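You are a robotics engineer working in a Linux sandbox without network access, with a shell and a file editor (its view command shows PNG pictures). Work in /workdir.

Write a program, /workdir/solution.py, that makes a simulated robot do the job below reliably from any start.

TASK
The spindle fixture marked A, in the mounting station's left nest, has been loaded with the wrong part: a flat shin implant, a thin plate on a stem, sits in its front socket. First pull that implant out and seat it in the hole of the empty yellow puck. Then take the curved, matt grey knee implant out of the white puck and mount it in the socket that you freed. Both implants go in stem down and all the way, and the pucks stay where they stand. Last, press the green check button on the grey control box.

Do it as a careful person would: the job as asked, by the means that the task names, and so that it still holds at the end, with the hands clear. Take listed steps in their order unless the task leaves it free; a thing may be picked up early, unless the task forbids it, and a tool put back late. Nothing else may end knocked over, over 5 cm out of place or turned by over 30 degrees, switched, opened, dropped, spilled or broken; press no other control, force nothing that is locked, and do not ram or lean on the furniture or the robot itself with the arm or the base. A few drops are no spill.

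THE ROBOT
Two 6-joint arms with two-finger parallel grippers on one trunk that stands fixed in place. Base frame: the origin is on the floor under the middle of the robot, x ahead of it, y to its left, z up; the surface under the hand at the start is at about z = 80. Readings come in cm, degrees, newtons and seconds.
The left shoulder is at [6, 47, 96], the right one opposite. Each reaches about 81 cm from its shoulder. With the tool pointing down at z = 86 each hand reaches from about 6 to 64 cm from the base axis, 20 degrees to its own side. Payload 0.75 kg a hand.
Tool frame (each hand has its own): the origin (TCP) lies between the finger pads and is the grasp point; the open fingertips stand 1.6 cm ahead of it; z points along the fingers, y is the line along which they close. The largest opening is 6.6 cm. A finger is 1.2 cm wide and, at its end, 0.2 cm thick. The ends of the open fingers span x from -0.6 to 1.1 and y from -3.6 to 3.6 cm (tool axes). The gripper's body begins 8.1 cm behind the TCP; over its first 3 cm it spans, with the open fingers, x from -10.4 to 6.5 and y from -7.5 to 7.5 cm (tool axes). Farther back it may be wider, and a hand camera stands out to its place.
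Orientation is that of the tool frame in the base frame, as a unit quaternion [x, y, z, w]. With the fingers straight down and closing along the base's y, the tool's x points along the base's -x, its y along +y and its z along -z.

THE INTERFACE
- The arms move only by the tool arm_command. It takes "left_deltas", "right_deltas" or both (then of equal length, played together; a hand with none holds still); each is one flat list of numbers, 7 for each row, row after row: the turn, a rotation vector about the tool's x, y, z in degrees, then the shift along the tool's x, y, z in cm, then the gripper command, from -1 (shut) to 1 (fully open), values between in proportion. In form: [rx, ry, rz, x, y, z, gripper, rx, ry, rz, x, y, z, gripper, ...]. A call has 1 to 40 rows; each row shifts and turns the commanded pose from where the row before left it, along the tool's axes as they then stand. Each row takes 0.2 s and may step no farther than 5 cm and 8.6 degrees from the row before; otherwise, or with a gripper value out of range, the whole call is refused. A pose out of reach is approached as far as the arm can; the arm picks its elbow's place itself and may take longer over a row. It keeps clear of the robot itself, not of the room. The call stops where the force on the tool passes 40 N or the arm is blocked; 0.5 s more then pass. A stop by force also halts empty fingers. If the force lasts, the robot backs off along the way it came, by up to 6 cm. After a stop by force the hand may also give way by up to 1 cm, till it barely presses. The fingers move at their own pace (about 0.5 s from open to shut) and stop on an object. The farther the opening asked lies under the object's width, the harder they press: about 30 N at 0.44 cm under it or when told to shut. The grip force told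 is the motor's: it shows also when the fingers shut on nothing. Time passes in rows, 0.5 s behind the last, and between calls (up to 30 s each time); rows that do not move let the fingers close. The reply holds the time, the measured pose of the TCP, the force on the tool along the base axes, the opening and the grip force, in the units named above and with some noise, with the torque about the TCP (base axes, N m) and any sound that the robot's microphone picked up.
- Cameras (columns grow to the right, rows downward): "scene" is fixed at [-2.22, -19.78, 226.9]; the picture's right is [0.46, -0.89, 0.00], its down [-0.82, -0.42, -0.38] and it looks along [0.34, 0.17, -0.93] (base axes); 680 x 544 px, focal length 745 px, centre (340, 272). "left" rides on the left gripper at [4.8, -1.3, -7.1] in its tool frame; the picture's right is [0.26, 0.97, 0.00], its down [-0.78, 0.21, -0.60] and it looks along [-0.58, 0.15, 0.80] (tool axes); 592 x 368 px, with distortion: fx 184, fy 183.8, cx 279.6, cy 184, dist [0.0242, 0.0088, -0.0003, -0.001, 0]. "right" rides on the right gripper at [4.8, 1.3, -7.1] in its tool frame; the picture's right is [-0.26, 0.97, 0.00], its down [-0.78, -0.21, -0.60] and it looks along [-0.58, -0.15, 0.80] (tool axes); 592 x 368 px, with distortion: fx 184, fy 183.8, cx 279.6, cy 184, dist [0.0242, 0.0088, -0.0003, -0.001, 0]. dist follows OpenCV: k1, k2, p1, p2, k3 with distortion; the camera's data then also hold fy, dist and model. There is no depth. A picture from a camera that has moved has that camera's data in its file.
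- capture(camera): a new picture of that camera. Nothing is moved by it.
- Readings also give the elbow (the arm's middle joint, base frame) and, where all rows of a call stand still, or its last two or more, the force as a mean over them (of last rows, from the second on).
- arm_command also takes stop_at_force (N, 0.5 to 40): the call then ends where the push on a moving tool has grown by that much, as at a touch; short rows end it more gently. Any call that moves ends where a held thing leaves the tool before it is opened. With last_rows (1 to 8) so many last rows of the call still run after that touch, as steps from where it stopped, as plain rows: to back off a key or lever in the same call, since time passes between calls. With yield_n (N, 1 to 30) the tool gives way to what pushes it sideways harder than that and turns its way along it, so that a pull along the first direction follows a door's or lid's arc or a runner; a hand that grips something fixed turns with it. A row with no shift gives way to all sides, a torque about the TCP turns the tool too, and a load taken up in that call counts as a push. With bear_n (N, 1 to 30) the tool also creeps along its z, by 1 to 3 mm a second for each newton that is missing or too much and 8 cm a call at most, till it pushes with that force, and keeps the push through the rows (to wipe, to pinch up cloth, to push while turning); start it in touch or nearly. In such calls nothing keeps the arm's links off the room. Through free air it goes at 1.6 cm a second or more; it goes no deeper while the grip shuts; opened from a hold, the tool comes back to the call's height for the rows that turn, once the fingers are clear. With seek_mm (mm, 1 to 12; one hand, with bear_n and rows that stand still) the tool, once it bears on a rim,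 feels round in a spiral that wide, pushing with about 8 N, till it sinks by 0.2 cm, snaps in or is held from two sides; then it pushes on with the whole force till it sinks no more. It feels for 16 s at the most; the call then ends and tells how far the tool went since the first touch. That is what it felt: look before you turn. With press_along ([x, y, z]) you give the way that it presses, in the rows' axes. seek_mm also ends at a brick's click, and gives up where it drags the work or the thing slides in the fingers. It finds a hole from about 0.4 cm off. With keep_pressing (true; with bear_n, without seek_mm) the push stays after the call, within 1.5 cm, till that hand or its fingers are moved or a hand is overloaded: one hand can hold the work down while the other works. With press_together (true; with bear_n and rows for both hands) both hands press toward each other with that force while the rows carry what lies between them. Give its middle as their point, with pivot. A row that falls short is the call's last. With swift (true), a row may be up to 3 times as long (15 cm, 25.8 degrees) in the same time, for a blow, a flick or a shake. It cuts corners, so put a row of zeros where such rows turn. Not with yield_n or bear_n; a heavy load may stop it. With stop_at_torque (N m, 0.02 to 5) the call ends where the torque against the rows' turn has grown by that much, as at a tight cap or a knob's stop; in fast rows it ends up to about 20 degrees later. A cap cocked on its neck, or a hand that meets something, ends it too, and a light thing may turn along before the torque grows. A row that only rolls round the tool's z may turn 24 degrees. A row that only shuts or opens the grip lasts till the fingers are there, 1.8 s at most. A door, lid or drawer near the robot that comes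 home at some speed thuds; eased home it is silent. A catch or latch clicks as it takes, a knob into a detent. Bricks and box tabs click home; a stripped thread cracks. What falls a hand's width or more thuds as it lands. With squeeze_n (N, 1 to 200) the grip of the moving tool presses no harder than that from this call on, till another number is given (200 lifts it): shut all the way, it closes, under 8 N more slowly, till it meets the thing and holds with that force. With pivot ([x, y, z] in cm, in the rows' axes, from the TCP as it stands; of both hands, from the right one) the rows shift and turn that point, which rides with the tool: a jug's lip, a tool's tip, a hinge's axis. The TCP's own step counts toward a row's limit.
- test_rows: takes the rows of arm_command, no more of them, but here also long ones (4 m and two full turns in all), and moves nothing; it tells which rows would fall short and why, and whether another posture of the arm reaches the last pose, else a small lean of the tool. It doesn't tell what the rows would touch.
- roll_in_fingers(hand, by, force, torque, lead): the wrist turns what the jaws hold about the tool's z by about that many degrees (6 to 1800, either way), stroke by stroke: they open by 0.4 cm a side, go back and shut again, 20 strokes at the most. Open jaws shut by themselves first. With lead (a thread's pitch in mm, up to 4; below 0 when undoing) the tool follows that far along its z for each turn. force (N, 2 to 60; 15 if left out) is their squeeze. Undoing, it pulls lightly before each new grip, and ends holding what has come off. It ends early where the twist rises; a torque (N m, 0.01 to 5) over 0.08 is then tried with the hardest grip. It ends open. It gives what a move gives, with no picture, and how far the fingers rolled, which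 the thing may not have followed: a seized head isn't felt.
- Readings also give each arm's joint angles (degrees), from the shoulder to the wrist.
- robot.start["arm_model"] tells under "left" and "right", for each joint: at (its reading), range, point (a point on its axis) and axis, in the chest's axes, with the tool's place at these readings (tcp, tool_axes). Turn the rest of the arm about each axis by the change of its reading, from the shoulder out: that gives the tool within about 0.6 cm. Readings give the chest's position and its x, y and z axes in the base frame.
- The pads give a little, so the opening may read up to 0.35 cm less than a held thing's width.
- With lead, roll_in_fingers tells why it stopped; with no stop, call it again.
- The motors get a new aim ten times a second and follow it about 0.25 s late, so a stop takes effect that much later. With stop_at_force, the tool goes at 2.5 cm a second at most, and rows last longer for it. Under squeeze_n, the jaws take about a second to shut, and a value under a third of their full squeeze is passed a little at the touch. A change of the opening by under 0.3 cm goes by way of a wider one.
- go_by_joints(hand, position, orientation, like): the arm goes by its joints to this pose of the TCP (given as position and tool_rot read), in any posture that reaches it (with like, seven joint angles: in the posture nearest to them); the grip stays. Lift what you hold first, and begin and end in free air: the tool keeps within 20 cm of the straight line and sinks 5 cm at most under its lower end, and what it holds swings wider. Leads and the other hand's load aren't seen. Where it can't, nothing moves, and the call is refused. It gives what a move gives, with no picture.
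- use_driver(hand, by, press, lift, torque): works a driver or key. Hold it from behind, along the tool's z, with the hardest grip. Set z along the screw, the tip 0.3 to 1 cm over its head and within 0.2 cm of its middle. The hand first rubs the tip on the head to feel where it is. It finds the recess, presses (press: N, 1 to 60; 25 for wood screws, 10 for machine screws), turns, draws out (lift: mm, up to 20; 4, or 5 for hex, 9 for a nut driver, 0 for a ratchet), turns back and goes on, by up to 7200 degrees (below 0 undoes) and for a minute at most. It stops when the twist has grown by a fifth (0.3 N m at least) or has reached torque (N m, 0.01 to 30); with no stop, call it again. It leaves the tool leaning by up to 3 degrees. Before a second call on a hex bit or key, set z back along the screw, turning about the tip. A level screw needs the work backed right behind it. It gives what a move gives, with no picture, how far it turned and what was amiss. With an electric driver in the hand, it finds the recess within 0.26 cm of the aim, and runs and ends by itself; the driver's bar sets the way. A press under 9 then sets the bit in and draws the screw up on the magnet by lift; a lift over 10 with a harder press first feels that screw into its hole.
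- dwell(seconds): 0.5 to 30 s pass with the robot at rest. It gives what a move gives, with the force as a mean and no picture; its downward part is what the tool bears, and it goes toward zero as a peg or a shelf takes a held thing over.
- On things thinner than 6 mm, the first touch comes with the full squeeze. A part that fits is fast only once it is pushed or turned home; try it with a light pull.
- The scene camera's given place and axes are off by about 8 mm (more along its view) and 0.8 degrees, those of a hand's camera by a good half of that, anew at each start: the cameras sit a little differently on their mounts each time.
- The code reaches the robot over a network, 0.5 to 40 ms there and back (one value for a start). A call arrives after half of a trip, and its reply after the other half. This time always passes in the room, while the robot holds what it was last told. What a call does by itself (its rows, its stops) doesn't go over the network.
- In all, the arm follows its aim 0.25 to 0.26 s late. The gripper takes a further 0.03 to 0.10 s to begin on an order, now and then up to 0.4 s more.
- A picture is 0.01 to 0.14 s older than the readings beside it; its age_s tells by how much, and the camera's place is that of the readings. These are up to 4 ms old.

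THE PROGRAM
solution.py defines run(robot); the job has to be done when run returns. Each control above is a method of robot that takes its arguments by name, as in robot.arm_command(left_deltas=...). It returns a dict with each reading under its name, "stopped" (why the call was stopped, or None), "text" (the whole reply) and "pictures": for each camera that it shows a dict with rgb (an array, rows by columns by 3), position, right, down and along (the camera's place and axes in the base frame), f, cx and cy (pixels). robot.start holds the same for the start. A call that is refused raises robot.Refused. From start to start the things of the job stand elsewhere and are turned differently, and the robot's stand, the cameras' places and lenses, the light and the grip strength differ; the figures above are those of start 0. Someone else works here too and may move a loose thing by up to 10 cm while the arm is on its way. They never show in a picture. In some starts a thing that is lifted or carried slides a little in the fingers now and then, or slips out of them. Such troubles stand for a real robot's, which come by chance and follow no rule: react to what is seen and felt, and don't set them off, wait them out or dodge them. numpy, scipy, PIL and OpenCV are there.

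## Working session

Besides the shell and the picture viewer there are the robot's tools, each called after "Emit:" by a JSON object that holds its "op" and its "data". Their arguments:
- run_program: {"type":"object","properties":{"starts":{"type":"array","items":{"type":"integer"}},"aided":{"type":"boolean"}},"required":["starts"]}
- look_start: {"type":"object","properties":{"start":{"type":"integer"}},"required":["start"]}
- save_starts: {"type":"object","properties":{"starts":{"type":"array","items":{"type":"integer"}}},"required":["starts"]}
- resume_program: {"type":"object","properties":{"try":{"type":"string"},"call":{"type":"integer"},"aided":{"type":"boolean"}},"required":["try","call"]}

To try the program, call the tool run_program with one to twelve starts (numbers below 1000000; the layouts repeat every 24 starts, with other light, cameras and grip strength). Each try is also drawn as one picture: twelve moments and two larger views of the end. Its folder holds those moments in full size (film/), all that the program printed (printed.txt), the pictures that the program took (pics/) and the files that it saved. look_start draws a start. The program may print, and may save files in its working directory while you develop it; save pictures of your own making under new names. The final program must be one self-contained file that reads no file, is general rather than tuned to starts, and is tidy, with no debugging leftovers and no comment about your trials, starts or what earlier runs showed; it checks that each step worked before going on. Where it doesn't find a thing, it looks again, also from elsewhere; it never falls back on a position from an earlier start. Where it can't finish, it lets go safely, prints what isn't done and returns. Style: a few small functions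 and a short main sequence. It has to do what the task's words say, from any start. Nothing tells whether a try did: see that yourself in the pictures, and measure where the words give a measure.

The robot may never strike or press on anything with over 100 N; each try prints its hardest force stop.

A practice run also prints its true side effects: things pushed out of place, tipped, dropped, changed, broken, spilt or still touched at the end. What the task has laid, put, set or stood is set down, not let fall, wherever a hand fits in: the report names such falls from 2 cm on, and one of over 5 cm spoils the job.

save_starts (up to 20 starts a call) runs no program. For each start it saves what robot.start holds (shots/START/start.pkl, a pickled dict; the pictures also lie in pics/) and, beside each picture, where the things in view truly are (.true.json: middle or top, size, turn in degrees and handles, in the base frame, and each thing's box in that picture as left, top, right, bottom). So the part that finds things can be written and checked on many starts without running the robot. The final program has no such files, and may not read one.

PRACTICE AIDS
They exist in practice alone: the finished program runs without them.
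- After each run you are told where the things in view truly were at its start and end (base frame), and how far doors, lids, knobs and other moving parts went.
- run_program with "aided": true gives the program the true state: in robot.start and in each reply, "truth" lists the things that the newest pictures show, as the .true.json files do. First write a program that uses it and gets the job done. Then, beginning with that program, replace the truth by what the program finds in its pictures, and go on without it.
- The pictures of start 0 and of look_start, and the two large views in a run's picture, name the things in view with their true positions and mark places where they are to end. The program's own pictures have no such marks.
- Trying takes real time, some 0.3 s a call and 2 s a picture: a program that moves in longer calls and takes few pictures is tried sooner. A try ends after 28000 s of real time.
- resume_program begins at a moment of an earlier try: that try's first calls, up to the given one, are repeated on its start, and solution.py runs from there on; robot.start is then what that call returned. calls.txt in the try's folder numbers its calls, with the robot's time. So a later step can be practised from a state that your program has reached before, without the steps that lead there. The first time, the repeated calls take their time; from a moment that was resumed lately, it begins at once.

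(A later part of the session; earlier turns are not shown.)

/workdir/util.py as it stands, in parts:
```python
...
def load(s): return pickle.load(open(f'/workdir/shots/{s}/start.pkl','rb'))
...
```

```bash
cd /workdir && cat task.py
```

```text
YELLOW, GREEN = [[1, 0, -1], [0, 1, -1]], [[-1, 1, 0], [0, 1, -1]]
NEAR, FAR = [0.35, 0.35, 0.35, 0.6, 0.6, 0.6], [1.3, 1.3, 1.3, 1.2, 1.2, 1.2]
TABLE = 80.0


class Shin:
    """Pinched flat by its plate, from the front.

    grasp and review are poses of the hand; the implant may slide and turn round pinch, to within play of one of slides.
    It is measured with its tip at the places in showing, drawn across the hole along sweep, and pushed in by depth."""
    name, parts, width, height, depth = 'shin implant', SHIN, 0.53, 5.23, 1.8
    grasp = pose([-0.2, 0, 4.965]) @ heading(0, 0, -90) @ pose([-1.7, 0, -1.6])
    review = heading(0, 30, -90, [0, 0, 1]) @ pose([-2.5, 0, -8])
    pinch, play = pose([-0.6, 1.3, 4.965]), [0.4, 0.5, 0.05, 0.6, 0.6, 6]
    slides = [pose(), pose([0.8, 0, 0])]
    showing = [[-2, 0, 5], [0, 1, 4], [0, 0, 2.5]]
    sweep, overshoot = np.array([1.0, 0, 0]), 0.35


class Knee:
    """Pinched across its width, from the front. The other hand can hold it by the stem, from behind."""
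    name, parts, width, height, depth = 'knee implant', KNEE, 5.65, 7.55, 2.8
    grasp = pose([0, 0, 4.9]) @ heading(0, 20) @ pose([0.2, 0, -2.0])
    stem_grasp = pose([0.5, 0, 1.5]) @ heading(180, 15)
    review = pose([-7, 0, 0]) @ SEATED @ grasp
    pinch, play = pose([-2.15, 0, 5.95]), [0.3, 0.1, 0.3, 1.2, 3.2, 2]
    slides = [pose([0, 0, -before], [0, swing, 0]) @ pose([0, 0, -after])
              for before, after in ((0.3, 0), (1.3, 0), (0, 1.3)) for swing in range(-21, 90, 12)]
    showing = [[-10, -7.5, 6], [-8, -6, 5.5], [-7, -5, 4]]
    sweep, overshoot = np.array([0, 1.0, 0]), 0.55


def check_grip(hand):
    if hand.load and not hand.holds():
        raise Unfinished(f'the {hand.load.name} has slipped out of the fingers')


class Holder:
    """A puck, the fixture or the control box, with the implant that stands in it at the start.

    area: x from, x to, y from, y to and z of where to look for it. yaw: the direction from which it is loaded."""

    def __init__(self, name, shape, area, tint=None, load=None):
        self.name, self.shape, self.area, self.tint, self.load = name, shape, area, tint, load
        self.pose, self.yaw = None, 0

    @property
    def parts(self):
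        return self.shape + (moved(self.load.parts, SEATED) if self.load else [])

    def places(self, step):
        x0, x1, y0, y1, z = self.area
        x, y = np.meshgrid(np.arange(x0, x1, step), np.arange(y0, y1, step))
        return np.dstack([x, y, np.full(x.shape, z)])

    def find_in(self, view):
        if not self.tint:
            guesses = [pose(place) for place in self.places(12).reshape(-1, 3)]
            return search(view, self.parts, guesses, [3, 3, 0.3, 0.1, 0.1, 0.3], 3000)
        drop, radius = (2.1, 4.6) if self.shape is PUCK else (0, 1.3)
        guess = pose([0, 0, drop]) @ coloured_spot(view, self.tint, self.places(0.25) - [0, 0, drop], radius)
        return search(view, self.parts, [guess], [0.6, 0.6, 0.3, 0.1, 0.1, 0.3])

    def spot(self, views):
        """Find it roughly, anywhere in its area, in whichever picture shows it best."""
        T, share = max((self.find_in(view) for view in views), key=lambda fit: fit[1])
        self.pose = T if share > 0.45 else None
        say('spot', self.name, T[:3, 3], round(share, 2))  #D

    def track(self, hand, spreads=(NEAR, FAR), hidden=None):
        """Look from the hand, and place it by that picture. hidden: parts and pose of what stands in front of it."""
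        check_grip(hand)
        view = hand.look()
        hidden = (hand.load.parts, hand.pose @ hand.held) if hand.load else hidden
        clear = view.copy().cover(*hidden) if hidden else view
        for spread in spreads:
            T, share = search(clear, self.parts, [self.pose], spread, 3000 if spread is NEAR else 12000)
            note(clear, self.parts, T, share, self.name)  #D
            if share > 0.6:
                break
        if share < 0.55:
            raise Lost(f'the {self.name} is not to be seen')
        self.pose = hand.straighten(view, np.degrees(np.cross(T[:3, 2], UP)) if self.shape is PUCK else -turn_of(T)) @ T
        redo(view, hand, self.pose @ inv(T))  #D
        if not self.load:
            self.pose = pose(self.pose[:3, 3])
        return view


class HandedKnee:
    """The knee implant in the other hand, near an expected pose."""
    MIDDLE = pose([0, 0, 4.5])

    def __init__(self, expected):
        self.expected = self.pose = expected

    def track(self, hand):
        view, guesses = hand.look(), [self.expected @ self.MIDDLE, self.pose @ self.MIDDLE]
        T, share = search(view, moved(KNEE, inv(self.MIDDLE)), guesses, [0.8, 0.8, 0.8, 2, 4.5, 2], 25000)
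        note(view, KNEE, T @ inv(self.MIDDLE), share, 'handed')  #D
        if share > 0.4:
            self.pose = T @ inv(self.MIDDLE)


def close_in(hand, thing, place):
    """Go along the fingers to this place at the thing, and look again after each step."""
    for back, within in ((6, 1.0), (3.2, 0.25), (1.5, 0.25), (0, 0.25)):
        goal = place @ pose([0, 0, -back])
        for _ in range(4):
            hand.move(thing.pose @ goal, 1.5)
            thing.track(hand)
            state(hand, f'approach {back}', thing.pose @ goal)  #D
            if np.linalg.norm(difference(hand.pose, thing.pose @ goal)[:3]) < within:
                break


def take(hand, holder, vantage):
    """Grip the holder's implant and pull it straight up out of its hole."""
    implant = holder.load
    hand.move(holder.pose @ vantage, 3)
    holder.track(hand, [FAR[:5] + [3 if holder.shape is PUCK else 1.2]])
    hand.set_gap(implant.width + 2.1)
    close_in(hand, holder, SEATED @ implant.grasp)
    hand.grip(implant, implant.grasp, implant.width)
    start = hand.pose
    for height in (1.5, 3.5, 5):
        if hand.holds():
            hand.move(pose([0, 0, height]) @ start, 0.6, touching=height > 4)
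            hand.look()
            state(hand, 'lift', pose([0, 0, height]) @ start)  #D
    if not hand.holds():
        hand.set_gap(implant.width + 2.1)
        raise Lost(f'the {implant.name} does not come out of the {holder.name}')
    holder.load = None


def regrip(hand, helper, swing):
    """The knee implant has swung in the fingers: the helper holds it by the stem while the hand grips it anew."""
    say('REGRIP', swing)  #D
    before, between = hand.pose, heading(45, 55, 0, [42, -15, 106])
    meeting = pose([37, -4, 103], [0, 0, 90]) @ pose(turn=[0, swing / 2, 0]) @ inv(hand.held)
    for goal in (between, meeting, meeting):
        hand.move(goal, 3)
        hand.look()
    check_grip(hand)
    expected = hand.pose @ hand.held
    helper.move(expected @ Knee.stem_grasp @ pose([0, 0, -10]), 3)
    knee = HandedKnee(expected)
    knee.track(helper)
    close_in(helper, knee, Knee.stem_grasp)
    helper.grip(Knee, Knee.stem_grasp, 1.15)
    state(helper, 'stem gripped')  #D
    if helper.holds():
        for _ in range(3):
            hand.set_gap(OPEN)
            hand.retreat(7)
            close_in(hand, HandedKnee(expected), Knee.grasp)
            hand.grip(Knee, Knee.grasp, Knee.width)
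            if hand.holds():
                break
        else:
            raise Unfinished('the knee implant cannot be gripped anew')
    helper.set_gap(OPEN)
    helper.retreat(8)
    helper.move(helper.home, 3)
    for goal in (between, before):
        hand.move(goal, 3)
        hand.look()


class Insertion:
    """Puts an implant into a holder's hole. Places are those of the stem's tip, from the mouth, in axes turned by yaw."""

    def __init__(self, hand, implant, holder):
        self.hand, self.implant, self.holder = hand, implant, holder

    @property
    def mouth(self):
        return self.holder.pose @ pose(turn=[0, 0, self.holder.yaw])

    def go(self, place, lean=0, step=1.0):
        self.hand.carry(self.mouth @ pose(place, lean * np.cross(UP, self.implant.sweep)), step, touching=place[2] < 0)

    def guide(self, place, lean=0, step=1.0):
        """Go there and look: the picture, and where the tip has got to."""
        self.go(place, lean, step)
        view = self.holder.track(self.hand)
        tip = inv(self.mouth) @ self.hand.pose @ self.hand.held
        state(self.hand, f'put {np.round(place, 2)} tip {tip[:3, 3]} {turn_of(tip).round(1)}')  #D
        LOG[-1].update(place=place, tip=self.hand.pose @ self.hand.held, hole=self.holder.pose, yaw=self.holder.yaw, name=self.implant.name)  #D
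        return view, tip[:3, 3]

    def measure(self):
        """Find how it lies in the hand, as what stands still while the background moves. Returns its swing."""
        hand, implant, views = self.hand, self.implant, []
        for place in implant.showing:
            self.go(place, step=2)
            views.append(hand.look() if self.holder.shape is FIXTURE else self.holder.track(hand, [FAR]))
        check_grip(hand)
        stack = views[-1].copy([view.rgb for view in views])
        gripped = hand.pose @ inv(implant.grasp) @ implant.pinch
        guesses = [gripped @ slide for slide in implant.slides]
        T, share = search(stack, moved(implant.parts, inv(implant.pinch)), guesses, implant.play, 3000)
        hand.held = inv(hand.pose) @ T @ inv(implant.pinch)
        say('MEASURE', implant.name, (inv(gripped) @ T)[:3, 3], turn_of(inv(gripped) @ T).round(1), 'tip', (implant.grasp @ hand.held)[:3, 3], round(share, 2), hand.gap)  #D
        note(views[-1], implant.parts, hand.pose @ hand.held, share, implant.name)  #D
        return turn_of(inv(gripped) @ T)[1]

    def height_in_hole(self, view):
        """How far above the hole's bottom the picture shows the implant; None if it does not show it in the hole."""
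        guesses = [self.mouth @ pose([0, 0, height - DEPTH]) for height in (0.1, 0.9)]
        T, share = search(view.copy().cover(MOUTH, self.mouth), self.implant.parts, guesses, [0.04, 0.04, 0.2, 1.2, 1.2, 5])
        say('SEEN', self.implant.name, difference(self.mouth @ SEATED, T), round(share, 2))  #D
        note(view, self.implant.parts, T, share, self.implant.name)  #D
        return (T - self.mouth)[2, 3] + DEPTH if share > 0.45 else None

    def enters(self, aside):
        """Lean the stem, draw its low edge across the hole till it drops in, stand it up and push it down."""
        implant = self.implant
        middle = aside * np.cross(UP, implant.sweep)
        start = middle - 0.35 * implant.sweep
        self.guide(start + 1.5 * UP, 12)
        for _ in range(3):
            if np.linalg.norm((self.guide(start + 0.6 * UP, 12, 0.5)[1] - start)[:2]) < 0.2:
                break
        self.go(start - 0.5 * UP, 12, 0.5)
        self.guide(middle + implant.overshoot * implant.sweep - 0.6 * UP, 12, 0.2)
        if self.guide(-0.9 * UP, 0, 0.5)[1][2] < -0.45:
            view, tip = self.guide(-implant.depth * UP, 0, 0.5)
            if self.height_in_hole(view) is not None and tip[2] < 0.8 - implant.depth:
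                return True
        self.go(2.3 * UP, 0, 0.6)
        return False

    def put_in(self, helper):
        for aside in (0, 0, 0, 0.2, -0.2, 0, 0.3, -0.3, 0, 0):
            swing = self.measure()
            if self.implant is Knee:
                if not -7 < swing < 13:
                    regrip(self.hand, helper, swing)
                    continue
                self.go([-3, 0, 2.4])
                self.holder.track(self.hand, [FAR])
            if self.enters(aside):
                self.hand.set_gap(self.implant.width + 3.5)
                self.hand.retreat(4.3)
                return
        raise Unfinished(f'the {self.implant.name} does not go into the {self.holder.name}')

    def push_home(self):
        fingertips_on_top = pose([0, 0, self.implant.height - DEPTH], turn_of(self.implant.review)) @ pose([-0.4, 0, -1.6])
        self.hand.set_gap(0)
        for height in (3, -0.4, 3):
            self.hand.move(self.mouth @ pose([0, 0, height]) @ fingertips_on_top, 0.8, touching=height < 0)
            state(self.hand, f'push home {height}')  #D
        self.hand.set_gap(OPEN)

    def check(self):
        """See that it stands all the way in, if need be from other places; where it stands too high, push it down."""
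        for aside in (0, 2, -2, 0):
            self.hand.move(self.mouth @ pose([0, aside, 0]) @ self.implant.review)
            height = self.height_in_hole(self.holder.track(self.hand, [FAR], (self.implant.parts, self.mouth @ SEATED)))
            if height is not None:
                if height < 0.45:
                    return
                self.push_home()
        raise Unfinished(f'the {self.implant.name} is not seen seated in the {self.holder.name}')


def free_yaw(hand, puck, other):
    """The direction from which the hand reaches the puck and keeps clear of the other one."""
    for yaw in sorted(range(-70, 30, 10), key=lambda yaw: abs(yaw + 32)):
        goal = puck.pose @ pose([0, 0, -DEPTH], [0, 0, yaw]) @ inv(hand.held)
        body = apply(goal, [[x, 0, z] for x in (-10.4, -5, 0, 6.5) for z in (-8, -13, -19)])
        clear = other.pose is None or np.linalg.norm(body - other.pose[:3, 3], axis=1).min() > 7.5
        if clear and hand.can_reach(pose([0, 0, 13]) @ goal, goal, goal @ pose([0, 0, -4.3])):
            say('yaw', yaw)  #D
            return yaw
    raise Lost(f'the {puck.name} is out of reach')


def withdraw(hand, holder):
    """Take the hand, and what it holds, away from the holder."""
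    if holder.shape is not FIXTURE:
        return hand.lift(max(0, 102 - hand.pose[2, 3]), 1)
    if hand.holds() and holder.pose is not None:
        hand.lift(np.clip(2.3 + (holder.pose - hand.pose @ hand.held)[2, 3], 0, 5), 0.6)
    hand.retreat(10)


def lay_down(hand, pucks):
    """Lay what the hand holds on the table, well away from the pucks."""
    taken = [puck.pose[:2, 3] for puck in pucks if puck.pose is not None]
    free = [(38, y) for y in range(-60, 30, 5) if all(np.linalg.norm(place - (38, y)) > 13 for place in taken)]
    place = min(free, key=lambda place: abs(place[1] - hand.pose[1, 3]))
    along = hand.pose[:3, 2]
    above = pose(turn=unit(np.cross(UP, along)) * (80 + np.degrees(np.arcsin(along[2])))) @ hand.pose
    above[:3, 3] = *place, 100
    hand.move(above)
    hand.look()
    lowest = min(apply(hand.pose @ hand.held, part.points)[:, 2].min() for part in hand.load.parts)
    hand.move(pose([0, 0, TABLE - 0.2 - lowest]) @ hand.pose, 0.6, touching=True)


class Job:
    """The hands, the things and the steps of the job."""

    def __init__(self, robot):
        self.robot, self.right, self.left = robot, Hand(robot, 'right'), Hand(robot, 'left')
        self.fixture = Holder('fixture', FIXTURE, (60, 80, -40, 5, 105.6), load=Shin)
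        self.yellow = Holder('yellow puck', PUCK, (24, 70, -65, 10, 84.6), YELLOW)
        self.white = Holder('white puck', PUCK, (36, 62, -40, 15, 84.6), load=Knee)
        self.panel = Holder('control box', PANEL, (40, 80, 0, 70, 87.4), GREEN)
        view = scene_view(robot)
        for holder in (self.fixture, self.yellow, self.white, self.panel):
            self.spot(holder, [view.copy()])
        for hand in (self.right, self.left):
            hand.find_fingers()
            hand.look()

    def spot(self, holder, views):
        if holder is self.white and self.yellow.pose is not None:
            views = [view.cover(PUCK, self.yellow.pose) for view in views]
        holder.spot(views)

    def persist(self, step, hand, holder):
        """Do a step at a holder. While that is not found, swing the arm elsewhere and search its whole area again."""
        for swing in (10, -15, 35, None):
            try:
                if holder.pose is None:
                    raise Lost(f'the {holder.name} is not to be found')
                return step()
            except Lost as trouble:
                say('LOST', trouble)  #D
                if swing is None or self.left.load:
                    raise
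            withdraw(hand, holder)
            views = [hand.look()]
            hand.swing(swing if hand is self.right else -swing)
            self.spot(holder, views + [hand.look(), scene_view(self.robot)])

    def pull_shin(self):
        self.right.move(self.fixture.pose @ heading(0, 30, 0, [-18, -3, 8]), 3)
        take(self.right, self.fixture, heading(0, 0, -90, [-11, -1.5, 4]))
        self.right.move(pose([-10, 0, 1]) @ self.right.pose)

    def seat_shin(self):
        insertion = Insertion(self.right, Shin, self.yellow)
        if self.right.load:
            self.yellow.yaw = free_yaw(self.right, self.yellow, self.white)
            insertion.put_in(self.left)
        insertion.check()
        self.right.lift(8)
        self.right.set_gap(OPEN)

    def take_knee(self):
        take(self.right, self.white, heading(0, 45, 0, [-6, 0, 13]))
        self.right.lift(12)

    def mount_knee(self):
        self.fixture.yaw = 10
        insertion = Insertion(self.right, Knee, self.fixture)
        if self.right.load:
            insertion.go([-17.5, -2, 8], step=2)
            insertion.put_in(self.left)
        insertion.check()
        self.right.move(heading(10, 45, 0, [28, -58, 112]), 3)

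    def press_button(self):
        def over(height):
            return self.panel.pose @ pose([0, 0, height]) @ heading(0, 60) @ pose([-0.4, 0, -1.6])

        hand = self.left
        hand.set_gap(0)
        hand.move(over(8) @ pose([0, 0, -3]), 3)
        self.panel.track(hand, [FAR])
        for depth in (1.5, 2, 2.5):
            for height in (4, 2, 0.8):
                hand.move(over(height), 0.5 if height < 2 else 1.5)
                self.panel.track(hand)
                state(hand, f'press {height}', over(height))  #D
            hand.move(over(-depth), 0.5, touching=True)
            clicked = 'click' in hand.reply['text']
            hand.move(over(4), 1.5)
            if clicked:
                return hand.move(hand.home, 3)
        raise Unfinished('the check button does not click')

    def let_go(self, holder):
        """Lay down what is still held and take the hands clear, an empty one first."""
        for hand in sorted((self.right, self.left), key=Hand.holds):
            with suppress(Unfinished, self.robot.Refused):
                if hand.holds():
                    withdraw(hand, holder)
                    lay_down(hand, (self.yellow, self.white))
                hand.set_gap(OPEN)
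                hand.retreat(8)


def run(robot):
    robot = Spy(robot)  #D
    job = Job(robot)
    steps = [('pull the shin implant out of the fixture', job.pull_shin, job.right, job.fixture),
             ('seat the shin implant in the yellow puck', job.seat_shin, job.right, job.yellow),
             ('take the knee implant out of the white puck', job.take_knee, job.right, job.white),
             ('mount the knee implant in the fixture', job.mount_knee, job.right, job.fixture),
             ('press the check button', job.press_button, job.left, job.panel)]
    steps = hook(job, steps)  #D
    for done, (_, step, hand, holder) in enumerate(steps):
        try:
            job.persist(step, hand, holder)
        except (Unfinished, robot.Refused) as trouble:
            say('UNFINISHED', trouble); hand.look()  #D
            job.let_go(holder)
            print(f'Stopped: {trouble}. Not done:', '; '.join(name for name, *_ in steps[done:]))
            return
```

```bash
cd /workdir && cat vis.py models.py dev.py hook.py devtail.py; cat hook_swing.py; cat rep.py
```

```text
from contextlib import suppress
from functools import cached_property

import cv2
import numpy as np
from scipy.ndimage import map_coordinates
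from scipy.spatial import ConvexHull
from scipy.spatial.transform import Rotation

UP = np.array([0.0, 0.0, 1.0])


def pose(position=(0, 0, 0), turn=(0, 0, 0)):
    """4 x 4 pose from a position and a rotation vector in degrees."""
    T = np.eye(4)
    T[:3, :3], T[:3, 3] = Rotation.from_rotvec(turn, degrees=True).as_matrix(), position
    return T


def inv(T):
    return np.linalg.inv(T)


def apply(T, points):
    return np.asarray(points) @ T[:3, :3].T + T[:3, 3]


def turn_of(T):
    return Rotation.from_matrix(T[:3, :3]).as_rotvec(degrees=True)


def unit(v):
    return v / (np.linalg.norm(v, axis=-1, keepdims=True) + 1e-12)


class Part:
    """A convex solid. tone: +1 if it looks brighter than what is round it, -1 if darker, 0 if either.

    Edges longer than span only bridge a hollow of the real thing."""

    def __init__(self, points, tone=0, weight=1.0, span=np.inf):
        self.points, self.tone, self.weight, self.span = np.array(points, float), tone, weight, span
        hull = ConvexHull(self.points)
        self.planes = np.unique(hull.equations.round(6), axis=0)
        face, corner = np.nonzero(hull.neighbors > np.arange(len(hull.neighbors))[:, None])
        n1, n2 = hull.equations[face, :3], hull.equations[hull.neighbors[face, corner], :3]
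        a, b = (self.points[hull.simplices[face, (corner + k) % 3]] for k in (1, 2))
        real = (np.sum(n1 * n2, 1) < 0.99999) & (np.linalg.norm(b - a, axis=1) < span)
        self.n1, self.n2, self.a, self.b = n1[real], n2[real], a[real], b[real]

    def outline(self, eye, spacing):
        """Rows of point, tangent, outward direction, tone and weight on its silhouette and sharp edges."""
        front1, front2 = (np.sum((eye - self.a) * n, 1) > 0 for n in (self.n1, self.n2))
        sharp = np.sum(self.n1 * self.n2, 1) < 0.5
        shown = np.nonzero((front1 != front2) | (sharp & front1))[0]
        ends = np.cumsum(np.linalg.norm(self.b - self.a, axis=1)[shown])
        at = np.arange(spacing / 2, ends[-1], spacing)
        i = np.searchsorted(ends, at)
        e = shown[i]
        along = unit(self.b - self.a)[e]
        tone = self.tone * (front1 != front2)[e]
        return np.c_[self.b[e] - along * (ends[i] - at)[:, None], along, unit(self.n1 + self.n2)[e],
                     tone, np.full(len(e), self.weight)]

    def hides(self, points, eye):
        start = points @ self.planes[:, :3].T + self.planes[:, 3] + 0.01
        rate = self.planes[:, :3] @ eye + self.planes[:, 3] + 0.01 - start
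        t = -start / np.where(rate == 0, 1e-9, rate)
        return np.where(rate < 0, t, 0).max(1) < np.where(rate >= 0, t, 1).min(1)


def outline(parts, eye, spacing):
    rows = []
    for part in (p for p in parts if p.weight):
        edge = part.outline(eye, spacing)
        for other in (p for p in parts if p is not part):
            edge = edge[~other.hides(edge[:, :3], eye)]
        rows.append(edge)
    return np.vstack(rows)


def disc(radius, z, x=0.0, y=0.0):
    a = np.linspace(0, 2 * np.pi, 48, endpoint=False)
    return np.c_[x + radius * np.cos(a), y + radius * np.sin(a), np.full(48, z)]


def cylinder(radius, z0, z1, x=0.0, y=0.0, **look):
    return Part(np.vstack([disc(radius, z0, x, y), disc(radius, z1, x, y)]), **look)


def label(x, half_width, z0, z1, y=0.0, **look):
    return Part([[x + dx, y + dy, z] for dx in (0, 0.004) for dy in (-half_width, half_width) for z in (z0, z1)], **look)


class View:
    """A picture with its camera. With further frames, edges count by how many of the frames show them."""

    def __init__(self, picture):
        self.data = picture
        self.frames = [picture['rgb'].astype(np.float32)]
        self.camera = np.eye(4)
        self.camera[:3] = np.transpose([picture[k] for k in ('right', 'down', 'along', 'position')])
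        self.free = np.zeros(picture['rgb'].shape[:2], np.uint8)
        self.free[4:-4, 4:-4] = 1

    def project(self, points):
        c = (np.asarray(points) - self.camera[:3, 3]) @ self.camera[:3, :3]
        x, y = (np.clip(c[..., k] / np.maximum(c[..., 2], 0.1), -4, 4) for k in (0, 1))
        k1, k2, p1, p2, _ = self.data.get('dist', [0] * 5)
        r2 = x * x + y * y
        gain = 1 + k1 * r2 + k2 * r2 * r2
        x, y = x * gain + 2 * p1 * x * y + p2 * (r2 + 2 * x * x), y * gain + p1 * (r2 + 2 * y * y) + 2 * p2 * x * y
        return np.stack([self.data['cx'] + self.data['f'] * x, self.data['cy'] + self.data.get('fy', self.data['f']) * y], -1)

    def rays(self, uv):
        d = self.data
        K = np.array([[d['f'], 0, d['cx']], [0, d.get('fy', d['f']), d['cy']], [0, 0, 1]])
        xy = cv2.undistortPoints(np.reshape(uv, (-1, 1, 2)).astype(float), K, np.array(d.get('dist', [0] * 5), float))[:, 0]
        return np.c_[xy, np.ones(len(xy))] @ self.camera[:3, :3].T

    def levelling_turn(self, doubt):
        """The turn of the camera, of about doubt degrees, that puts the station's straight edges along the base axes."""
        ends = cv2.createLineSegmentDetector().detect(cv2.cvtColor(self.data['rgb'], cv2.COLOR_RGB2GRAY))[0].reshape(-1, 2, 2)
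        length = np.linalg.norm(ends[:, 0] - ends[:, 1], axis=1)
        keep = (length > 12) & self.is_free(ends.mean(1))
        planes = unit(np.cross(self.rays(ends[keep, 0]), self.rays(ends[keep, 1])))
        rng, best = np.random.default_rng(0), np.zeros(3)
        for spread, scale in ((doubt + 1, 1.5), (1.5, 0.8), (0.5, 0.5), (0.15, 0.5)):
            turns = best + rng.normal(size=(1500, 3)) * spread
            miss = np.degrees(np.abs(planes @ Rotation.from_rotvec(turns, degrees=True).as_matrix().transpose(0, 2, 1)).min(2))
            score = np.exp(-0.5 * (miss / scale) ** 2) @ np.minimum(length[keep], 80) - 60 * np.sum((turns / doubt) ** 2, 1)
            best = turns[score.argmax()]
        return best

    def cover(self, parts, T, margin=3):
        """Leave out what these parts hide."""
        for part in parts:
            hull = cv2.convexHull(self.project(apply(T, part.points)).round().astype(np.int32))
            cv2.fillConvexPoly(self.free, hull, 0)
            cv2.polylines(self.free, [hull], True, 0, 2 * margin + 1)
        return self

    @property
    def rgb(self):
        return self.frames[-1]

    def copy(self, frames=None):
        twin = View(self.data)
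        twin.camera, twin.free, twin.frames = self.camera, self.free.copy(), frames or self.frames
        return twin

    def edges(self, parts, T, pixels):
        """Samples of the parts' visible edges about that many pixels apart, their places and normals in the picture."""
        eye = apply(inv(T), self.camera[:3, 3])
        middle = np.mean([p.points.mean(0) for p in parts], 0)
        edge = outline(parts, eye, pixels * np.linalg.norm(eye - middle) / self.data['f'])
        uv = self.project(apply(T, edge[:, :3]))
        along, out = (self.project(apply(T, edge[:, :3] + 0.01 * edge[:, k:k + 3])) - uv for k in (3, 6))
        normal = unit(along[:, ::-1] * [1, -1])
        return edge, uv, normal * np.where(np.sum(normal * out, 1) < 0, -1, 1)[:, None]

    def is_free(self, uv):
        return map_coordinates(self.free, [uv[..., 1], uv[..., 0]], order=0) > 0

    @cached_property
    def edge_layers(self):
        """Its thin edges at three blurs, by the direction in which it brightens (16 layers), then regardless of sign (8)."""
        layers = np.zeros((16, *self.free.shape), np.float32)
        for rgb in self.frames:
            smooth = cv2.GaussianBlur(rgb, None, 0.7)
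            gx, gy = cv2.Sobel(smooth, cv2.CV_32F, 1, 0) / 8, cv2.Sobel(smooth, cv2.CV_32F, 0, 1) / 8
            channel = np.argmax(gx ** 2 + gy ** 2, 2)[..., None]
            gx, gy = (np.take_along_axis(g, channel, 2)[..., 0] for g in (gx, gy))
            thin = cv2.Canny((gx * 50).astype(np.int16), (gy * 50).astype(np.int16), 70, 130, L2gradient=True) * self.free > 0
            strength, angle = np.minimum(np.hypot(gx, gy)[thin] / 6, 1), np.arctan2(gy, gx)[thin]
            layers[:, thin] += strength * np.exp(14 * (np.cos(angle - np.arange(16)[:, None] * np.pi / 8) - 1)) / len(self.frames)
        layers = np.concatenate([layers, layers[:8] + layers[8:]])
        return {blur: np.array([cv2.GaussianBlur(m, None, blur) for m in layers]) for blur in (3.0, 1.8, 1.0)}

    def steps(self, uv, normal, tone, reach):
        """Offset along each normal to the likeliest brightness step, and that step's height per pixel."""
        s = np.arange(-reach - 1, reach + 1.01, 0.5)
        lines = [((uv + side * normal[:, ::-1] * [1, -1])[:, None] + s[:, None] * normal[:, None]).astype(np.float32)
                 for side in (-1.5, -0.75, 0, 0.75, 1.5)]
        across = np.array([np.mean([cv2.remap(rgb, at, None, cv2.INTER_LINEAR) for at in lines], 0) for rgb in self.frames])
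        slope = (across[:, :, :-3] - across[:, :, 3:]) / 1.5
        height = np.mean(np.sqrt(np.sqrt(np.mean(slope ** 2, 3)) * (slope.sum(3) * tone[:, None] >= 0)), 0) ** 2
        s, low, mid, high = (s[2:-2][:-1] + 0.25), height[:, :-2], height[:, 1:-1], height[:, 2:]
        merit = np.minimum(mid, 12) * (1 + mid / 200) * (mid >= low) * (mid >= high) * np.exp(-0.5 * (s / (0.6 * reach)) ** 2)
        pick = np.arange(len(uv)), merit.argmax(1)
        shift = 0.25 * (high - low)[pick] / np.maximum((2 * mid - low - high)[pick], 1e-6)
        return s[pick[1]] + np.clip(shift, -0.25, 0.25), mid[pick] * (merit[pick] > 0)


def matches(view, parts, T, reach):
    edge, uv, normal = view.edges(parts, T, 2.0)
    free = view.is_free(uv)
    edge, uv, normal = edge[free], uv[free], normal[free]
    if len(edge) == 0:
        return edge, uv, normal, np.zeros(0), np.zeros(0)
    offset, height = view.steps(uv, normal, edge[:, 9], reach)
    return edge, uv, normal, offset, np.clip((height - 1) / 4, 0, 1)


def refine(view, parts, T, spread, reaches=(6, 4, 3, 2, 2)):
    """Fit the pose to the picture's edges; spread is how far off T may be (cm and degrees, own axes).

    Returns the pose and the share of the expected edges that the picture shows."""
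    x, share = np.zeros(6), 0.0
    for reach in reaches:
        now = T @ pose(x[:3], x[3:])
        edge, uv, normal, offset, trust = matches(view, parts, now, reach)
        if len(edge) < 25:
            return T, 0.0
        J = np.transpose([np.sum((view.project(apply(now @ pose(d[:3], d[3:]), edge[:, :3])) - uv) * normal, 1) / 0.01
                          for d in np.eye(6) * 0.01])
        dx, prior = np.zeros(6), np.diag(4 / np.square(spread))
        for scale in (reach, reach / 2, reach / 4, reach / 4):
            w = trust * edge[:, 10] / (1 + ((offset - J @ dx) / scale) ** 2) ** 2
            dx = np.linalg.solve(J.T @ (w[:, None] * J) + prior, J.T @ (w * offset) - prior @ x)
        x += dx
        share = np.average(trust * np.exp(-0.5 * ((offset - J @ dx) / 0.7) ** 2), weights=edge[:, 10])
    return T @ pose(x[:3], x[3:]), share


def likely_poses(view, parts, T, spread, count):
    """Of count poses up to twice spread away from T, the few whose edges suit the picture best, with their scores."""
    rng = np.random.default_rng(0)
    edge, _, normal = view.edges(parts, T, 2.0)
    pick = rng.choice(len(edge), 200, p=edge[:, 10] / edge[:, 10].sum())
    edge, normal = edge[pick], normal[pick]
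    bins = np.round(np.arctan2(normal[:, 1], normal[:, 0]) / (np.pi / 8)).astype(int) % 16
    layer = np.where(edge[:, 9] == 0, 16 + bins % 8, np.where(edge[:, 9] < 0, bins, (bins + 8) % 16))
    tries = rng.uniform(-2, 2, (count, 6)) * spread
    for blur, layers in view.edge_layers.items():
        turned = edge[:, :3] @ Rotation.from_rotvec(tries[:, 3:], degrees=True).as_matrix().transpose(0, 2, 1)
        uv = view.project(apply(T, turned + tries[:, None, :3])).round().astype(int)
        u, v = np.clip(uv[..., 0], 0, layers.shape[2] - 1), np.clip(uv[..., 1], 0, layers.shape[1] - 1)
        score = np.sum(layers[layer, v, u] * view.free[v, u], 1) / np.maximum(view.free[v, u].sum(1), 140)
        best = np.argsort(-score)[:40]
        found, places = tries[best], uv[best]
        tries = np.repeat(found, 25, 0) + rng.normal(size=(1000, 6)) * spread * 0.05 * blur * (np.arange(1000) % 25 > 0)[:, None]
    distinct = [0]
    for i in range(40):
        if len(distinct) < 4 and np.abs(places[i] - places[distinct]).max((1, 2)).min() > 3:
            distinct.append(i)
    return [(score[best[i]], T @ pose(found[i, :3], found[i, 3:])) for i in distinct]


def search(view, parts, guesses, spread, count=1500):
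    """The best fit of the parts round any of the guessed poses."""
    poses = sorted((p for T in guesses for p in likely_poses(view, parts, T, np.array(spread), count)), key=lambda p: -p[0])
    return max((refine(view, parts, T, spread) for _, T in poses[:6]), key=lambda fit: fit[1])


def coloured_spot(view, tint, places, radius):
    """In a grid of places, the middle of the disc that stands out most by this tint."""
    uv = view.project(places).astype(np.float32)
    rgb = cv2.remap(view.rgb, uv, None, cv2.INTER_LINEAR)
    share = np.min(rgb @ np.transpose(tint), 2) / (rgb.mean(2) + 60) * view.is_free(uv)
    cells = radius / np.linalg.norm(places[0, 0] - places[0, 1])
    merit = cv2.GaussianBlur(share, None, 0.6 * cells) - cv2.GaussianBlur(share, None, 2 * cells)
    return pose(places[np.unravel_index(merit.argmax(), merit.shape)])


def finger(gap, side, sections, **look):
    """One finger from its cross-sections: (z, x from, x to, y from, y to), y counted from the jaw's face."""
    return Part([[x, side * (gap / 2 + y), z] for z, x0, x1, y0, y1 in sections for x in (x0, x1) for y in (y0, y1)], **look)


def fingertips(gap):
    tip, cut = (1.6, -0.12, 0.87, 0, 0.145), (-1.79, 1.81, 0.38, 2.29)
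    return [part for side in (1, -1) for part in (finger(gap, side, [tip, (-3, -1.74, 1.76, 0.43, 2.24)], tone=-1),
                                                  finger(gap, side, [(-2.95, *cut), (-3.05, *cut)], weight=0))]


def whole_fingers(gap):
    return [finger(gap, side, sections) for side in (1, -1) for sections in (
        [(1.6, -0.12, 0.87, 0, 0.145), (-5.5, -2.6, 2.25, 0.6, 3.4)], [(-3.8, -2, 2, 0.4, 2.7), (-5, -2.4, 2.9, 0.5, 3.3), (-6.8, -2.4, 2.9, 0.5, 3.6)])]


def arch(rows):
    """Points of the knee implant from their angle over its front (degrees), y and radius."""
    angle, y, radius = np.transpose(rows)
    return np.c_[-0.02 - radius * np.cos(np.radians(angle)), y, 4.9 + radius * np.sin(np.radians(angle))]


def knee_body():
    profile = (-0.6, 2.54), (0.6, 2.67), (1.2, 2.82), (1.8, 2.86), (2.35, 2.86), (2.7, 2.81), (2.92, 2.66), (2.98, 2.46)
    half = arch([(a, y, r) for a in range(0, 181, 10) for y, r in profile if y > 1 or a < 130]
                + [(-15, 0.8 * y, r - 0.2) for y, r in profile]
                + [(a, 1.9 + y, 2.51) for a, w in ((188, 0.88), (193, 0.68), (196, 0.35)) for y in (-w, w)])
    front = arch([(-31.3, 1.36, 2.7), (-29.1, 1.82, 2.7), (-25, 2.18, 2.69), (-20, 2.49, 2.65), (-10, 2.82, 2.58),
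                  (0, 2.97, 2.54), (8, 2.8, 2.46), (-20, 1.8, 2.8), (-10, 2.3, 2.8), (-15, 2, 2.2)])
    return [Part(half, span=1.9), Part(half * [1, -1, 1], span=1.9), Part(np.vstack([front, front * [1, -1, 1]]))]


def plate():
    rim = disc(1, 0)[:, :2]
    rim = np.sign(rim) * np.abs(rim) ** 0.88 * [2.33, 3.44]
    return Part(np.vstack([np.c_[rim, np.full(48, z)] for z in (4.7, 5.23)]))


def stem(length):
    """A stem, and the line where its dark chamfer begins."""
    return [Part(np.vstack([disc(0.48, 0), disc(0.6, 0.2), disc(0.6, length)]), weight=2),
            Part(np.vstack([disc(0.6, 0.2), disc(0.3, 0.5)]), tone=1, weight=2)]


def moved(parts, T, **look):
    return [Part(apply(T, p.points), **{'tone': p.tone, 'weight': p.weight, 'span': p.span, **look}) for p in parts]


# Holders have their origin in the middle of the hole's mouth, implants at the stem's tip; z is up, x leads away.
DEPTH = 2.6
SEATED = pose([0, 0, -DEPTH])
PUCK = [cylinder(4.6, -4.37, -2.7), Part(np.vstack([disc(4.58, -2.7), disc(4.45, -2.56)])),
        Part(np.vstack([disc(1.585, -2.56), disc(1.585, -0.07), disc(1.52, 0)]), weight=2)]
FIXTURE = [part for x, y in ((0, 0), (8.25, 4.76), (8.25, -4.76))
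           for part in (cylinder(1.23, -2.53, -0.02, x, y, weight=2), cylinder(1.235, -7, -2.53, x, y))] + [
    cylinder(1.38, -3.39, 11.95, 5.52), cylinder(7.5, -12, -5.6, 5.52, weight=0), cylinder(4.8, 24, 27, 5.52, weight=0),
    Part(np.vstack([disc(1.6, 11.95, 5.52), disc(4, 12.67, 5.52), disc(4, 22.93, 5.52)]), tone=-1),
    label(-1.32, 0.45, -4.52, -3.31, tone=1, weight=4), label(1.19, 0.82, 19.14, 21.18, tone=1, weight=3)]
PANEL = [cylinder(1.31, -1.07, 0, weight=2), cylinder(1.31, -1.07, 0, 0, 5.5, weight=2), cylinder(2.05, 1.53, 2.72, 1, 17.8),
         cylinder(1.05, -1.07, 1.53, 1, 17.8, tone=-1), cylinder(2.94, -1.08, -1.07, 1, 17.8)]
MOUTH = [cylinder(1.0, -4, 0)]
KNEE = knee_body() + stem(5.5)
SHIN = [plate(), *stem(3.6),
        Part(np.vstack([disc(0.6, 3.3), disc(0.95, 4.7), [[0.6, 1.7, 4.7], [0.6, -1.7, 4.7]]]), weight=0)]

import pickle, sys
np.set_printoptions(suppress=True, linewidth=220, precision=2)
LOG=[]; CTRL=[]; OUT=open('dev.txt','w')
def say(*a): print(*a,file=OUT,flush=True)
class Spy:
    def __init__(s,robot): s.r=robot; s.start=robot.start; s.Refused=robot.Refused; s.n=0; s.last=robot.start
    def __getattr__(s,name):
        f=getattr(s.r,name)
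        def g(**kw):
            r=f(**kw); s.n+=1
            if name=='capture': LOG.append(dict(n=s.n,cam=kw['camera'],pic=r['pictures'][kw['camera']],last={k:v for k,v in s.last.items() if k not in('pictures','text','truth')},truth=r.get('truth')))
            elif name=='test_rows':
                if 'short' in r['text']: say('   test_rows',r['text'][:300])
            else:
                s.last=r
                extra=[l for l in r['text'].split('\n') if not l.startswith(('t:','left_','right_','chest','right joints','left joints','truth','stops so far'))]
                if extra or r['stopped']: say('   !!',s.n,name,extra)
            return r
        return g
def dump(): pickle.dump(LOG,open('log.pkl','wb')); pickle.dump(CTRL,open('ctrl.pkl','wb'))
def state(h,tag='',goal=None):
    r=h.reply
    say(tag,'#',h.robot.n,'t',r['t'],h.pose[:3,3].round(1),'' if goal is None else difference(goal,h.pose),'F',np.round(r[h.side+'_force']).astype(int),'gap',h.gap,'q',h.q.round().astype(int))

_look=Hand.look
def _spylook(self):
    v=_look(self); LOG[-1].update(camera=v.camera.copy(),hand=self.pose.copy(),gap=self.gap,fits=[]); return v
Hand.look=_spylook
def note(view,parts,T,share,name=''):
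    say('  fit',len(LOG)-1,name,T[:3,3],turn_of(T).round(1),round(share,2))
    LOG[-1].setdefault('fits',[]).append(([(p.points,p.tone,p.weight,p.span) for p in parts],T.copy(),share,np.packbits(view.free)))
def redo(view,hand,change):
    l=LOG[-1]; l.update(camera=view.camera.copy(),hand=hand.pose.copy()); l['fits']=[(f[0],change@f[1],f[2],f[3]) for f in l['fits']]
def hook(job, steps):
    return steps

_run=run
def run(robot):
    try: _run(robot)
    finally: dump()
def hook(job, steps):
    """induce a swing after the knee is lifted; push home once"""
    k=int(abs(job.yellow.pose[1,3])*100)%5
    def swing():
        r=job.right; p=(20,0,45,10,125)[k]; before=r.pose
        r.move(heading(10,p,0,[44,-20,104]))
        job.robot.arm_command(**r.rows([r.aim]*3),squeeze_n=8 if p<100 else 5); r.read(job.robot.arm_command(**r.rows([r.aim]*3),squeeze_n=200))
        say('INDUCED',p); r.move(before)
    return steps[:3]+[('swing',swing,job.right,job.white)]+steps[3:]
import sys,re,glob
from dbg import *
def errs(d):
    L=pickle.load(open(d+'/log.pkl','rb')); out={}; FX=[t for l in L if l['truth'] for t in l['truth'] if t['name']=='fixture A socket 1'][:1]
    for i,l in enumerate(L):
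        if 'tip' not in l or not l['truth']: continue
        th={t['name']:t for t in FX+l['truth']}; shin=l['name'][0]=='s'
        t=th.get('flat shin implant' if shin else 'matt knee implant'); h=th.get('yellow puck socket' if shin else 'fixture A socket 1')
        if not t or not h: continue
        R=pose(turn=[0,0,l['yaw']])[:3,:3]; m=[-0.15,0,2.6] if shin else [0,0,3.9]
        est=apply(l['tip'],m)-l['hole'][:3,3]; tr=np.array(t['centre'])-np.array(h['top'])-[0,0,2.6]
        out.setdefault(l['name'][:4],[]).append(np.r_[i,l['place'],(est-tr)@R,t['tilt'],np.degrees(np.arccos(min(1,l['tip'][2,2]))),tr@R-m,(l['tip'][:3,3]-l['hole'][:3,3])@R])
    return {k:np.array(v) for k,v in out.items()}
if __name__=='__main__':
  for d in sorted(glob.glob(f'runs/{sys.argv[1]}_start*'),key=lambda p:int(p.split('start')[1])):
    try: txt=open(d+'/dev.txt').read()
    except Exception as e: print(d,e); continue
    pecks=[len(re.findall(r'^put \[[^\]]*-0\.9 *\].*gap '+g,txt,re.M)) for g in ('0','[56]')]
    print(d[5:],'pecks',pecks,'t',open(d+'/calls.txt').read().split('\n')[-2].split()[1],[l[:100] for l in txt.split('\n') if re.search('!!|UNF|LOST|REGRIP|INDUCED',l) and 'click' not in l])
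    if len(sys.argv)>2:
        for l in txt.split('\n'):
            if re.match('SEEN|MEAS',l): print('     ',re.sub(' +',' ',l).replace(' implant',''))
    for k,v in errs(d).items():
        v=v[np.abs(v[:,3]-0.6)<0.01]
        if len(v): print('     ',k,len(v),'bias',v[:,4:7].mean(0),'sd',v[:,4:7].std(0),'tilt',v[:,7].max())
```

```bash
cd /workdir && grep -h "test_rows" runs/03[1-3]_start*/dev.txt | cut -c1-330 | head -30; ls runs | tail -8; cat task_exp5.py | head -60
```

```text
   test_rows right hand would fall short: row 14, 15 (row 14: the arm would meet the robot's body; short by 0.4 cm and 0.0 degrees; another posture of the arm reaches the last pose)
   test_rows right hand would fall short: row 14, 15 (row 14: the arm would meet the robot's body; short by 1.9 cm and 0.0 degrees; another posture of the arm reaches the last pose)
   test_rows right hand would fall short: row 13 (row 13: the arm would meet the robot's body; short by 0.8 cm and 0.0 degrees; another posture of the arm reaches the last pose)
   test_rows right hand would fall short: row 13, 15 (row 13: the arm would meet the robot's body; short by 0.5 cm and 0.0 degrees; another posture of the arm reaches the last pose)
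031_start28
031_start29
031_start30
031_start31
031_start32
031_start33
032_start28
033_start28


YELLOW, GREEN = [[1, 0, -1], [0, 1, -1]], [[-1, 1, 0], [0, 1, -1]]
NEAR, FAR = [0.35, 0.35, 0.35, 0.6, 0.6, 0.6], [1.3, 1.3, 1.3, 1.2, 1.2, 1.2]
TABLE = 80.0


class Shin:
    """Pinched flat by its plate, from the front.

    grasp and review are poses of the hand; the implant may slide and turn round pinch, to within play of one of slides.
    It is measured with its tip at the places in showing, drawn across the hole along sweep, and pushed in by depth."""
    name, parts, width, height, depth = 'shin implant', SHIN, 0.53, 5.23, 1.8
    grasp = pose([-0.2, 0, 4.965]) @ heading(0, 0, -90) @ pose([-1.7, 0, -1.6])
    review = heading(0, 30, -90, [0, 0, 1]) @ pose([-2.5, 0, -8])
    pinch, play = pose([-0.6, 1.3, 4.965]), [0.4, 0.5, 0.05, 0.6, 0.6, 6]
    slides = [pose(), pose([0.8, 0, 0])]
    showing = [[-2, 0, 5], [0, 1, 4], [0, 0, 2.5]]
    sweep, overshoot = np.array([1.0, 0, 0]), 0.35


class Knee:
    """Pinched across its width, from the front. The other hand can hold it by the stem, from behind."""
    name, parts, width, height, depth = 'knee implant', KNEE, 5.65, 7.55, 2.8
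    grasp = pose([0, 0, 4.9]) @ heading(0, 20) @ pose([0.2, 0, -2.0])
    stem_grasp = pose([0.5, 0, 1.5]) @ heading(180, 15)
    review = pose([-7, 0, 0]) @ SEATED @ grasp
    pinch, play = pose([-2.15, 0, 5.95]), [0.3, 0.1, 0.3, 1.2, 3.2, 2]
    slides = [pose([0, 0, -before], [0, swing, 0]) @ pose([0, 0, -after])
              for before, after in ((0.3, 0), (1.3, 0), (0, 1.3)) for swing in range(-21, 90, 12)]
    showing = [[-10, -7.5, 6], [-8, -6, 5.5], [-7, -5, 4]]
    sweep, overshoot = np.array([0, 1.0, 0]), 0.55


def check_grip(hand):
    if hand.load and not hand.holds():
        raise Unfinished(f'the {hand.load.name} has slipped out of the fingers')


class Holder:
    """A puck, the fixture or the control box, with the implant that stands in it at the start.

    area: x from, x to, y from, y to and z of where to look for it. yaw: the direction from which it is loaded."""

    def __init__(self, name, shape, area, tint=None, load=None):
        self.name, self.shape, self.area, self.tint, self.load = name, shape, area, tint, load
        self.pose, self.yaw = None, 0

    @property
    def parts(self):
        return self.shape + (moved(self.load.parts, SEATED) if self.load else [])

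    def places(self, step):
        x0, x1, y0, y1, z = self.area
        x, y = np.meshgrid(np.arange(x0, x1, step), np.arange(y0, y1, step))
        return np.dstack([x, y, np.full(x.shape, z)])

    def find_in(self, view):
        if not self.tint:
            guesses = [pose(place) for place in self.places(12).reshape(-1, 3)]
```

```bash
cd /workdir && python - <<'E'
import glob,json
rows=[]
for s in range(0,24):
    fs=glob.glob(f'shots/{s}/**/*scene*.true.json',recursive=True)
    if not fs: print(s,'none'); continue
    t=json.load(open(fs[0]))
    t=t if isinstance(t,list) else t.get('things',t)
    d={x['name']:x for x in t}
    def p(n):
        x=d.get(n); 
        return None if x is None else [round(v,1) for v in (x.get('centre') or x.get('top'))[:2]]
    print(s,p('yellow puck'),p('white puck'),p('fixture A socket 1'))
E
ls shots | head -50
```

```text
0 None None [69.5, -19.0]
1 None None [69.5, -19.0]
2 None None None
3 None None None
4 None None None
5 None None None
6 None None None
7 None None None
8 None None None
9 None None [69.5, -19.0]
10 None None [69.5, -19.0]
11 None None [69.5, -14.0]
12 None None [69.5, -24.0]
13 None None None
14 None None [74.5, -24.0]
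15 None None [69.5, -19.0]
16 None None None
17 None None [69.5, -19.0]
18 None None [69.5, -14.0]
19 None None None
20 None None None
21 None None [69.5, -24.0]
22 None None [74.5, -24.0]
23 None None None
0
1
10
11
12
13
14
15
16
17
18
19
2
20
21
22
23
3
4
5
6
7
8
9
```

```bash
cd /workdir && ls -R shots/3 && python - <<'E'
import glob,json
for s in range(0,24):
    out={}
    for f in glob.glob(f'shots/{s}/**/*.true.json',recursive=True):
        t=json.load(open(f))
        t=t if isinstance(t,list) else t.get('things',t)
        for x in t: out[x['name']]=[round(v,1) for v in (x.get('centre') or x.get('top') or x.get('middle'))[:2]]
    if s==0: print(out.keys())
    print(s,{k:v for k,v in out.items() if 'puck' in k or 'A socket 1' in k})
E
cat runs/033_start28/dev.txt | cut -c1-260 | tail -40
```

```text
shots/3:
pics
start.pkl

shots/3/pics:
000_left.json
000_left.png
000_left.true.json
000_right.json
000_right.png
000_right.true.json
000_scene.json
000_scene.png
000_scene.true.json
dict_keys(['flat shin implant', 'yellow puck socket', 'matt knee implant', 'fixture A socket 1', 'check button', 'carrier puck', 'emergency stop button', 'nest selector switch', 'turn button'])
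0 {'yellow puck socket': [42.9, -35.6], 'fixture A socket 1': [69.5, -19.0], 'carrier puck': [42.9, -35.6]}
1 {'yellow puck socket': [40.5, -28.4], 'fixture A socket 1': [69.5, -19.0], 'carrier puck': [40.5, -28.4]}
2 {'yellow puck socket': [40.8, -34.3], 'carrier puck': [40.8, -34.3]}
3 {'yellow puck socket': [39.2, -26.3], 'carrier puck': [39.2, -26.3]}
4 {'yellow puck socket': [34.4, -26.9], 'carrier puck': [34.4, -26.9]}
5 {'yellow puck socket': [40.0, -29.8], 'carrier puck': [40.0, -29.8]}
6 {'yellow puck socket': [46.7, -26.2], 'carrier puck': [46.7, -26.2]}
7 {'yellow puck socket': [34.9, -28.9], 'carrier puck': [34.9, -28.9]}
8 {'yellow puck socket': [47.0, -32.3], 'carrier puck': [47.0, -32.3]}
9 {'yellow puck socket': [36.2, -25.9], 'fixture A socket 1': [69.5, -19.0], 'carrier puck': [36.2, -25.9]}
10 {'yellow puck socket': [45.6, -37.8], 'fixture A socket 1': [69.5, -19.0], 'carrier puck': [45.6, -37.8]}
11 {'yellow puck socket': [41.5, -29.9], 'fixture A socket 1': [69.5, -14.0], 'carrier puck': [41.5, -29.9]}
12 {'yellow puck socket': [42.0, -43.6], 'fixture A socket 1': [69.5, -24.0]}
13 {'yellow puck socket': [48.8, -37.8], 'carrier puck': [48.8, -37.8]}
14 {'yellow puck socket': [41.9, -40.0], 'fixture A socket 1': [74.5, -24.0], 'carrier puck': [41.9, -40.0]}
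15 {'yellow puck socket': [35.7, -24.1], 'fixture A socket 1': [69.5, -19.0], 'carrier puck': [35.7, -24.1]}
16 {'yellow puck socket': [43.1, -23.4], 'carrier puck': [43.1, -23.4]}
17 {'yellow puck socket': [44.3, -35.7], 'fixture A socket 1': [69.5, -19.0], 'carrier puck': [44.3, -35.7]}
18 {'yellow puck socket': [37.0, -26.7], 'fixture A socket 1': [69.5, -14.0], 'carrier puck': [37.0, -26.7]}
19 {'yellow puck socket': [48.1, -34.8], 'carrier puck': [48.1, -34.8]}
20 {'yellow puck socket': [44.0, -23.4], 'carrier puck': [44.0, -23.4]}
21 {'yellow puck socket': [42.9, -28.9], 'fixture A socket 1': [69.5, -24.0], 'carrier puck': [42.9, -28.9]}
22 {'yellow puck socket': [47.0, -40.5], 'fixture A socket 1': [74.5, -24.0], 'carrier puck': [47.0, -40.5]}
23 {'yellow puck socket': [38.8, -36.6], 'carrier puck': [38.8, -36.6]}
   test_rows right hand would fall short: row 14, 15 (row 14: the arm would meet the robot's body; short by 0.4 cm and 0.0 degrees; another posture of the arm reaches the last pose)
   test_rows right hand would fall short: row 14, 15 (row 14: the arm would meet the robot's body; short by 1.9 cm and 0.0 degrees; another posture of the arm reaches the last pose)
   test_rows right hand would fall short: row 13 (row 13: the arm would meet the robot's body; short by 0.8 cm and 0.0 degrees; another posture of the arm reaches the last pose)
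   test_rows right hand would fall short: row 13, 15 (row 13: the arm would meet the robot's body; short by 0.5 cm and 0.0 degrees; another posture of the arm reaches the last pose)
```

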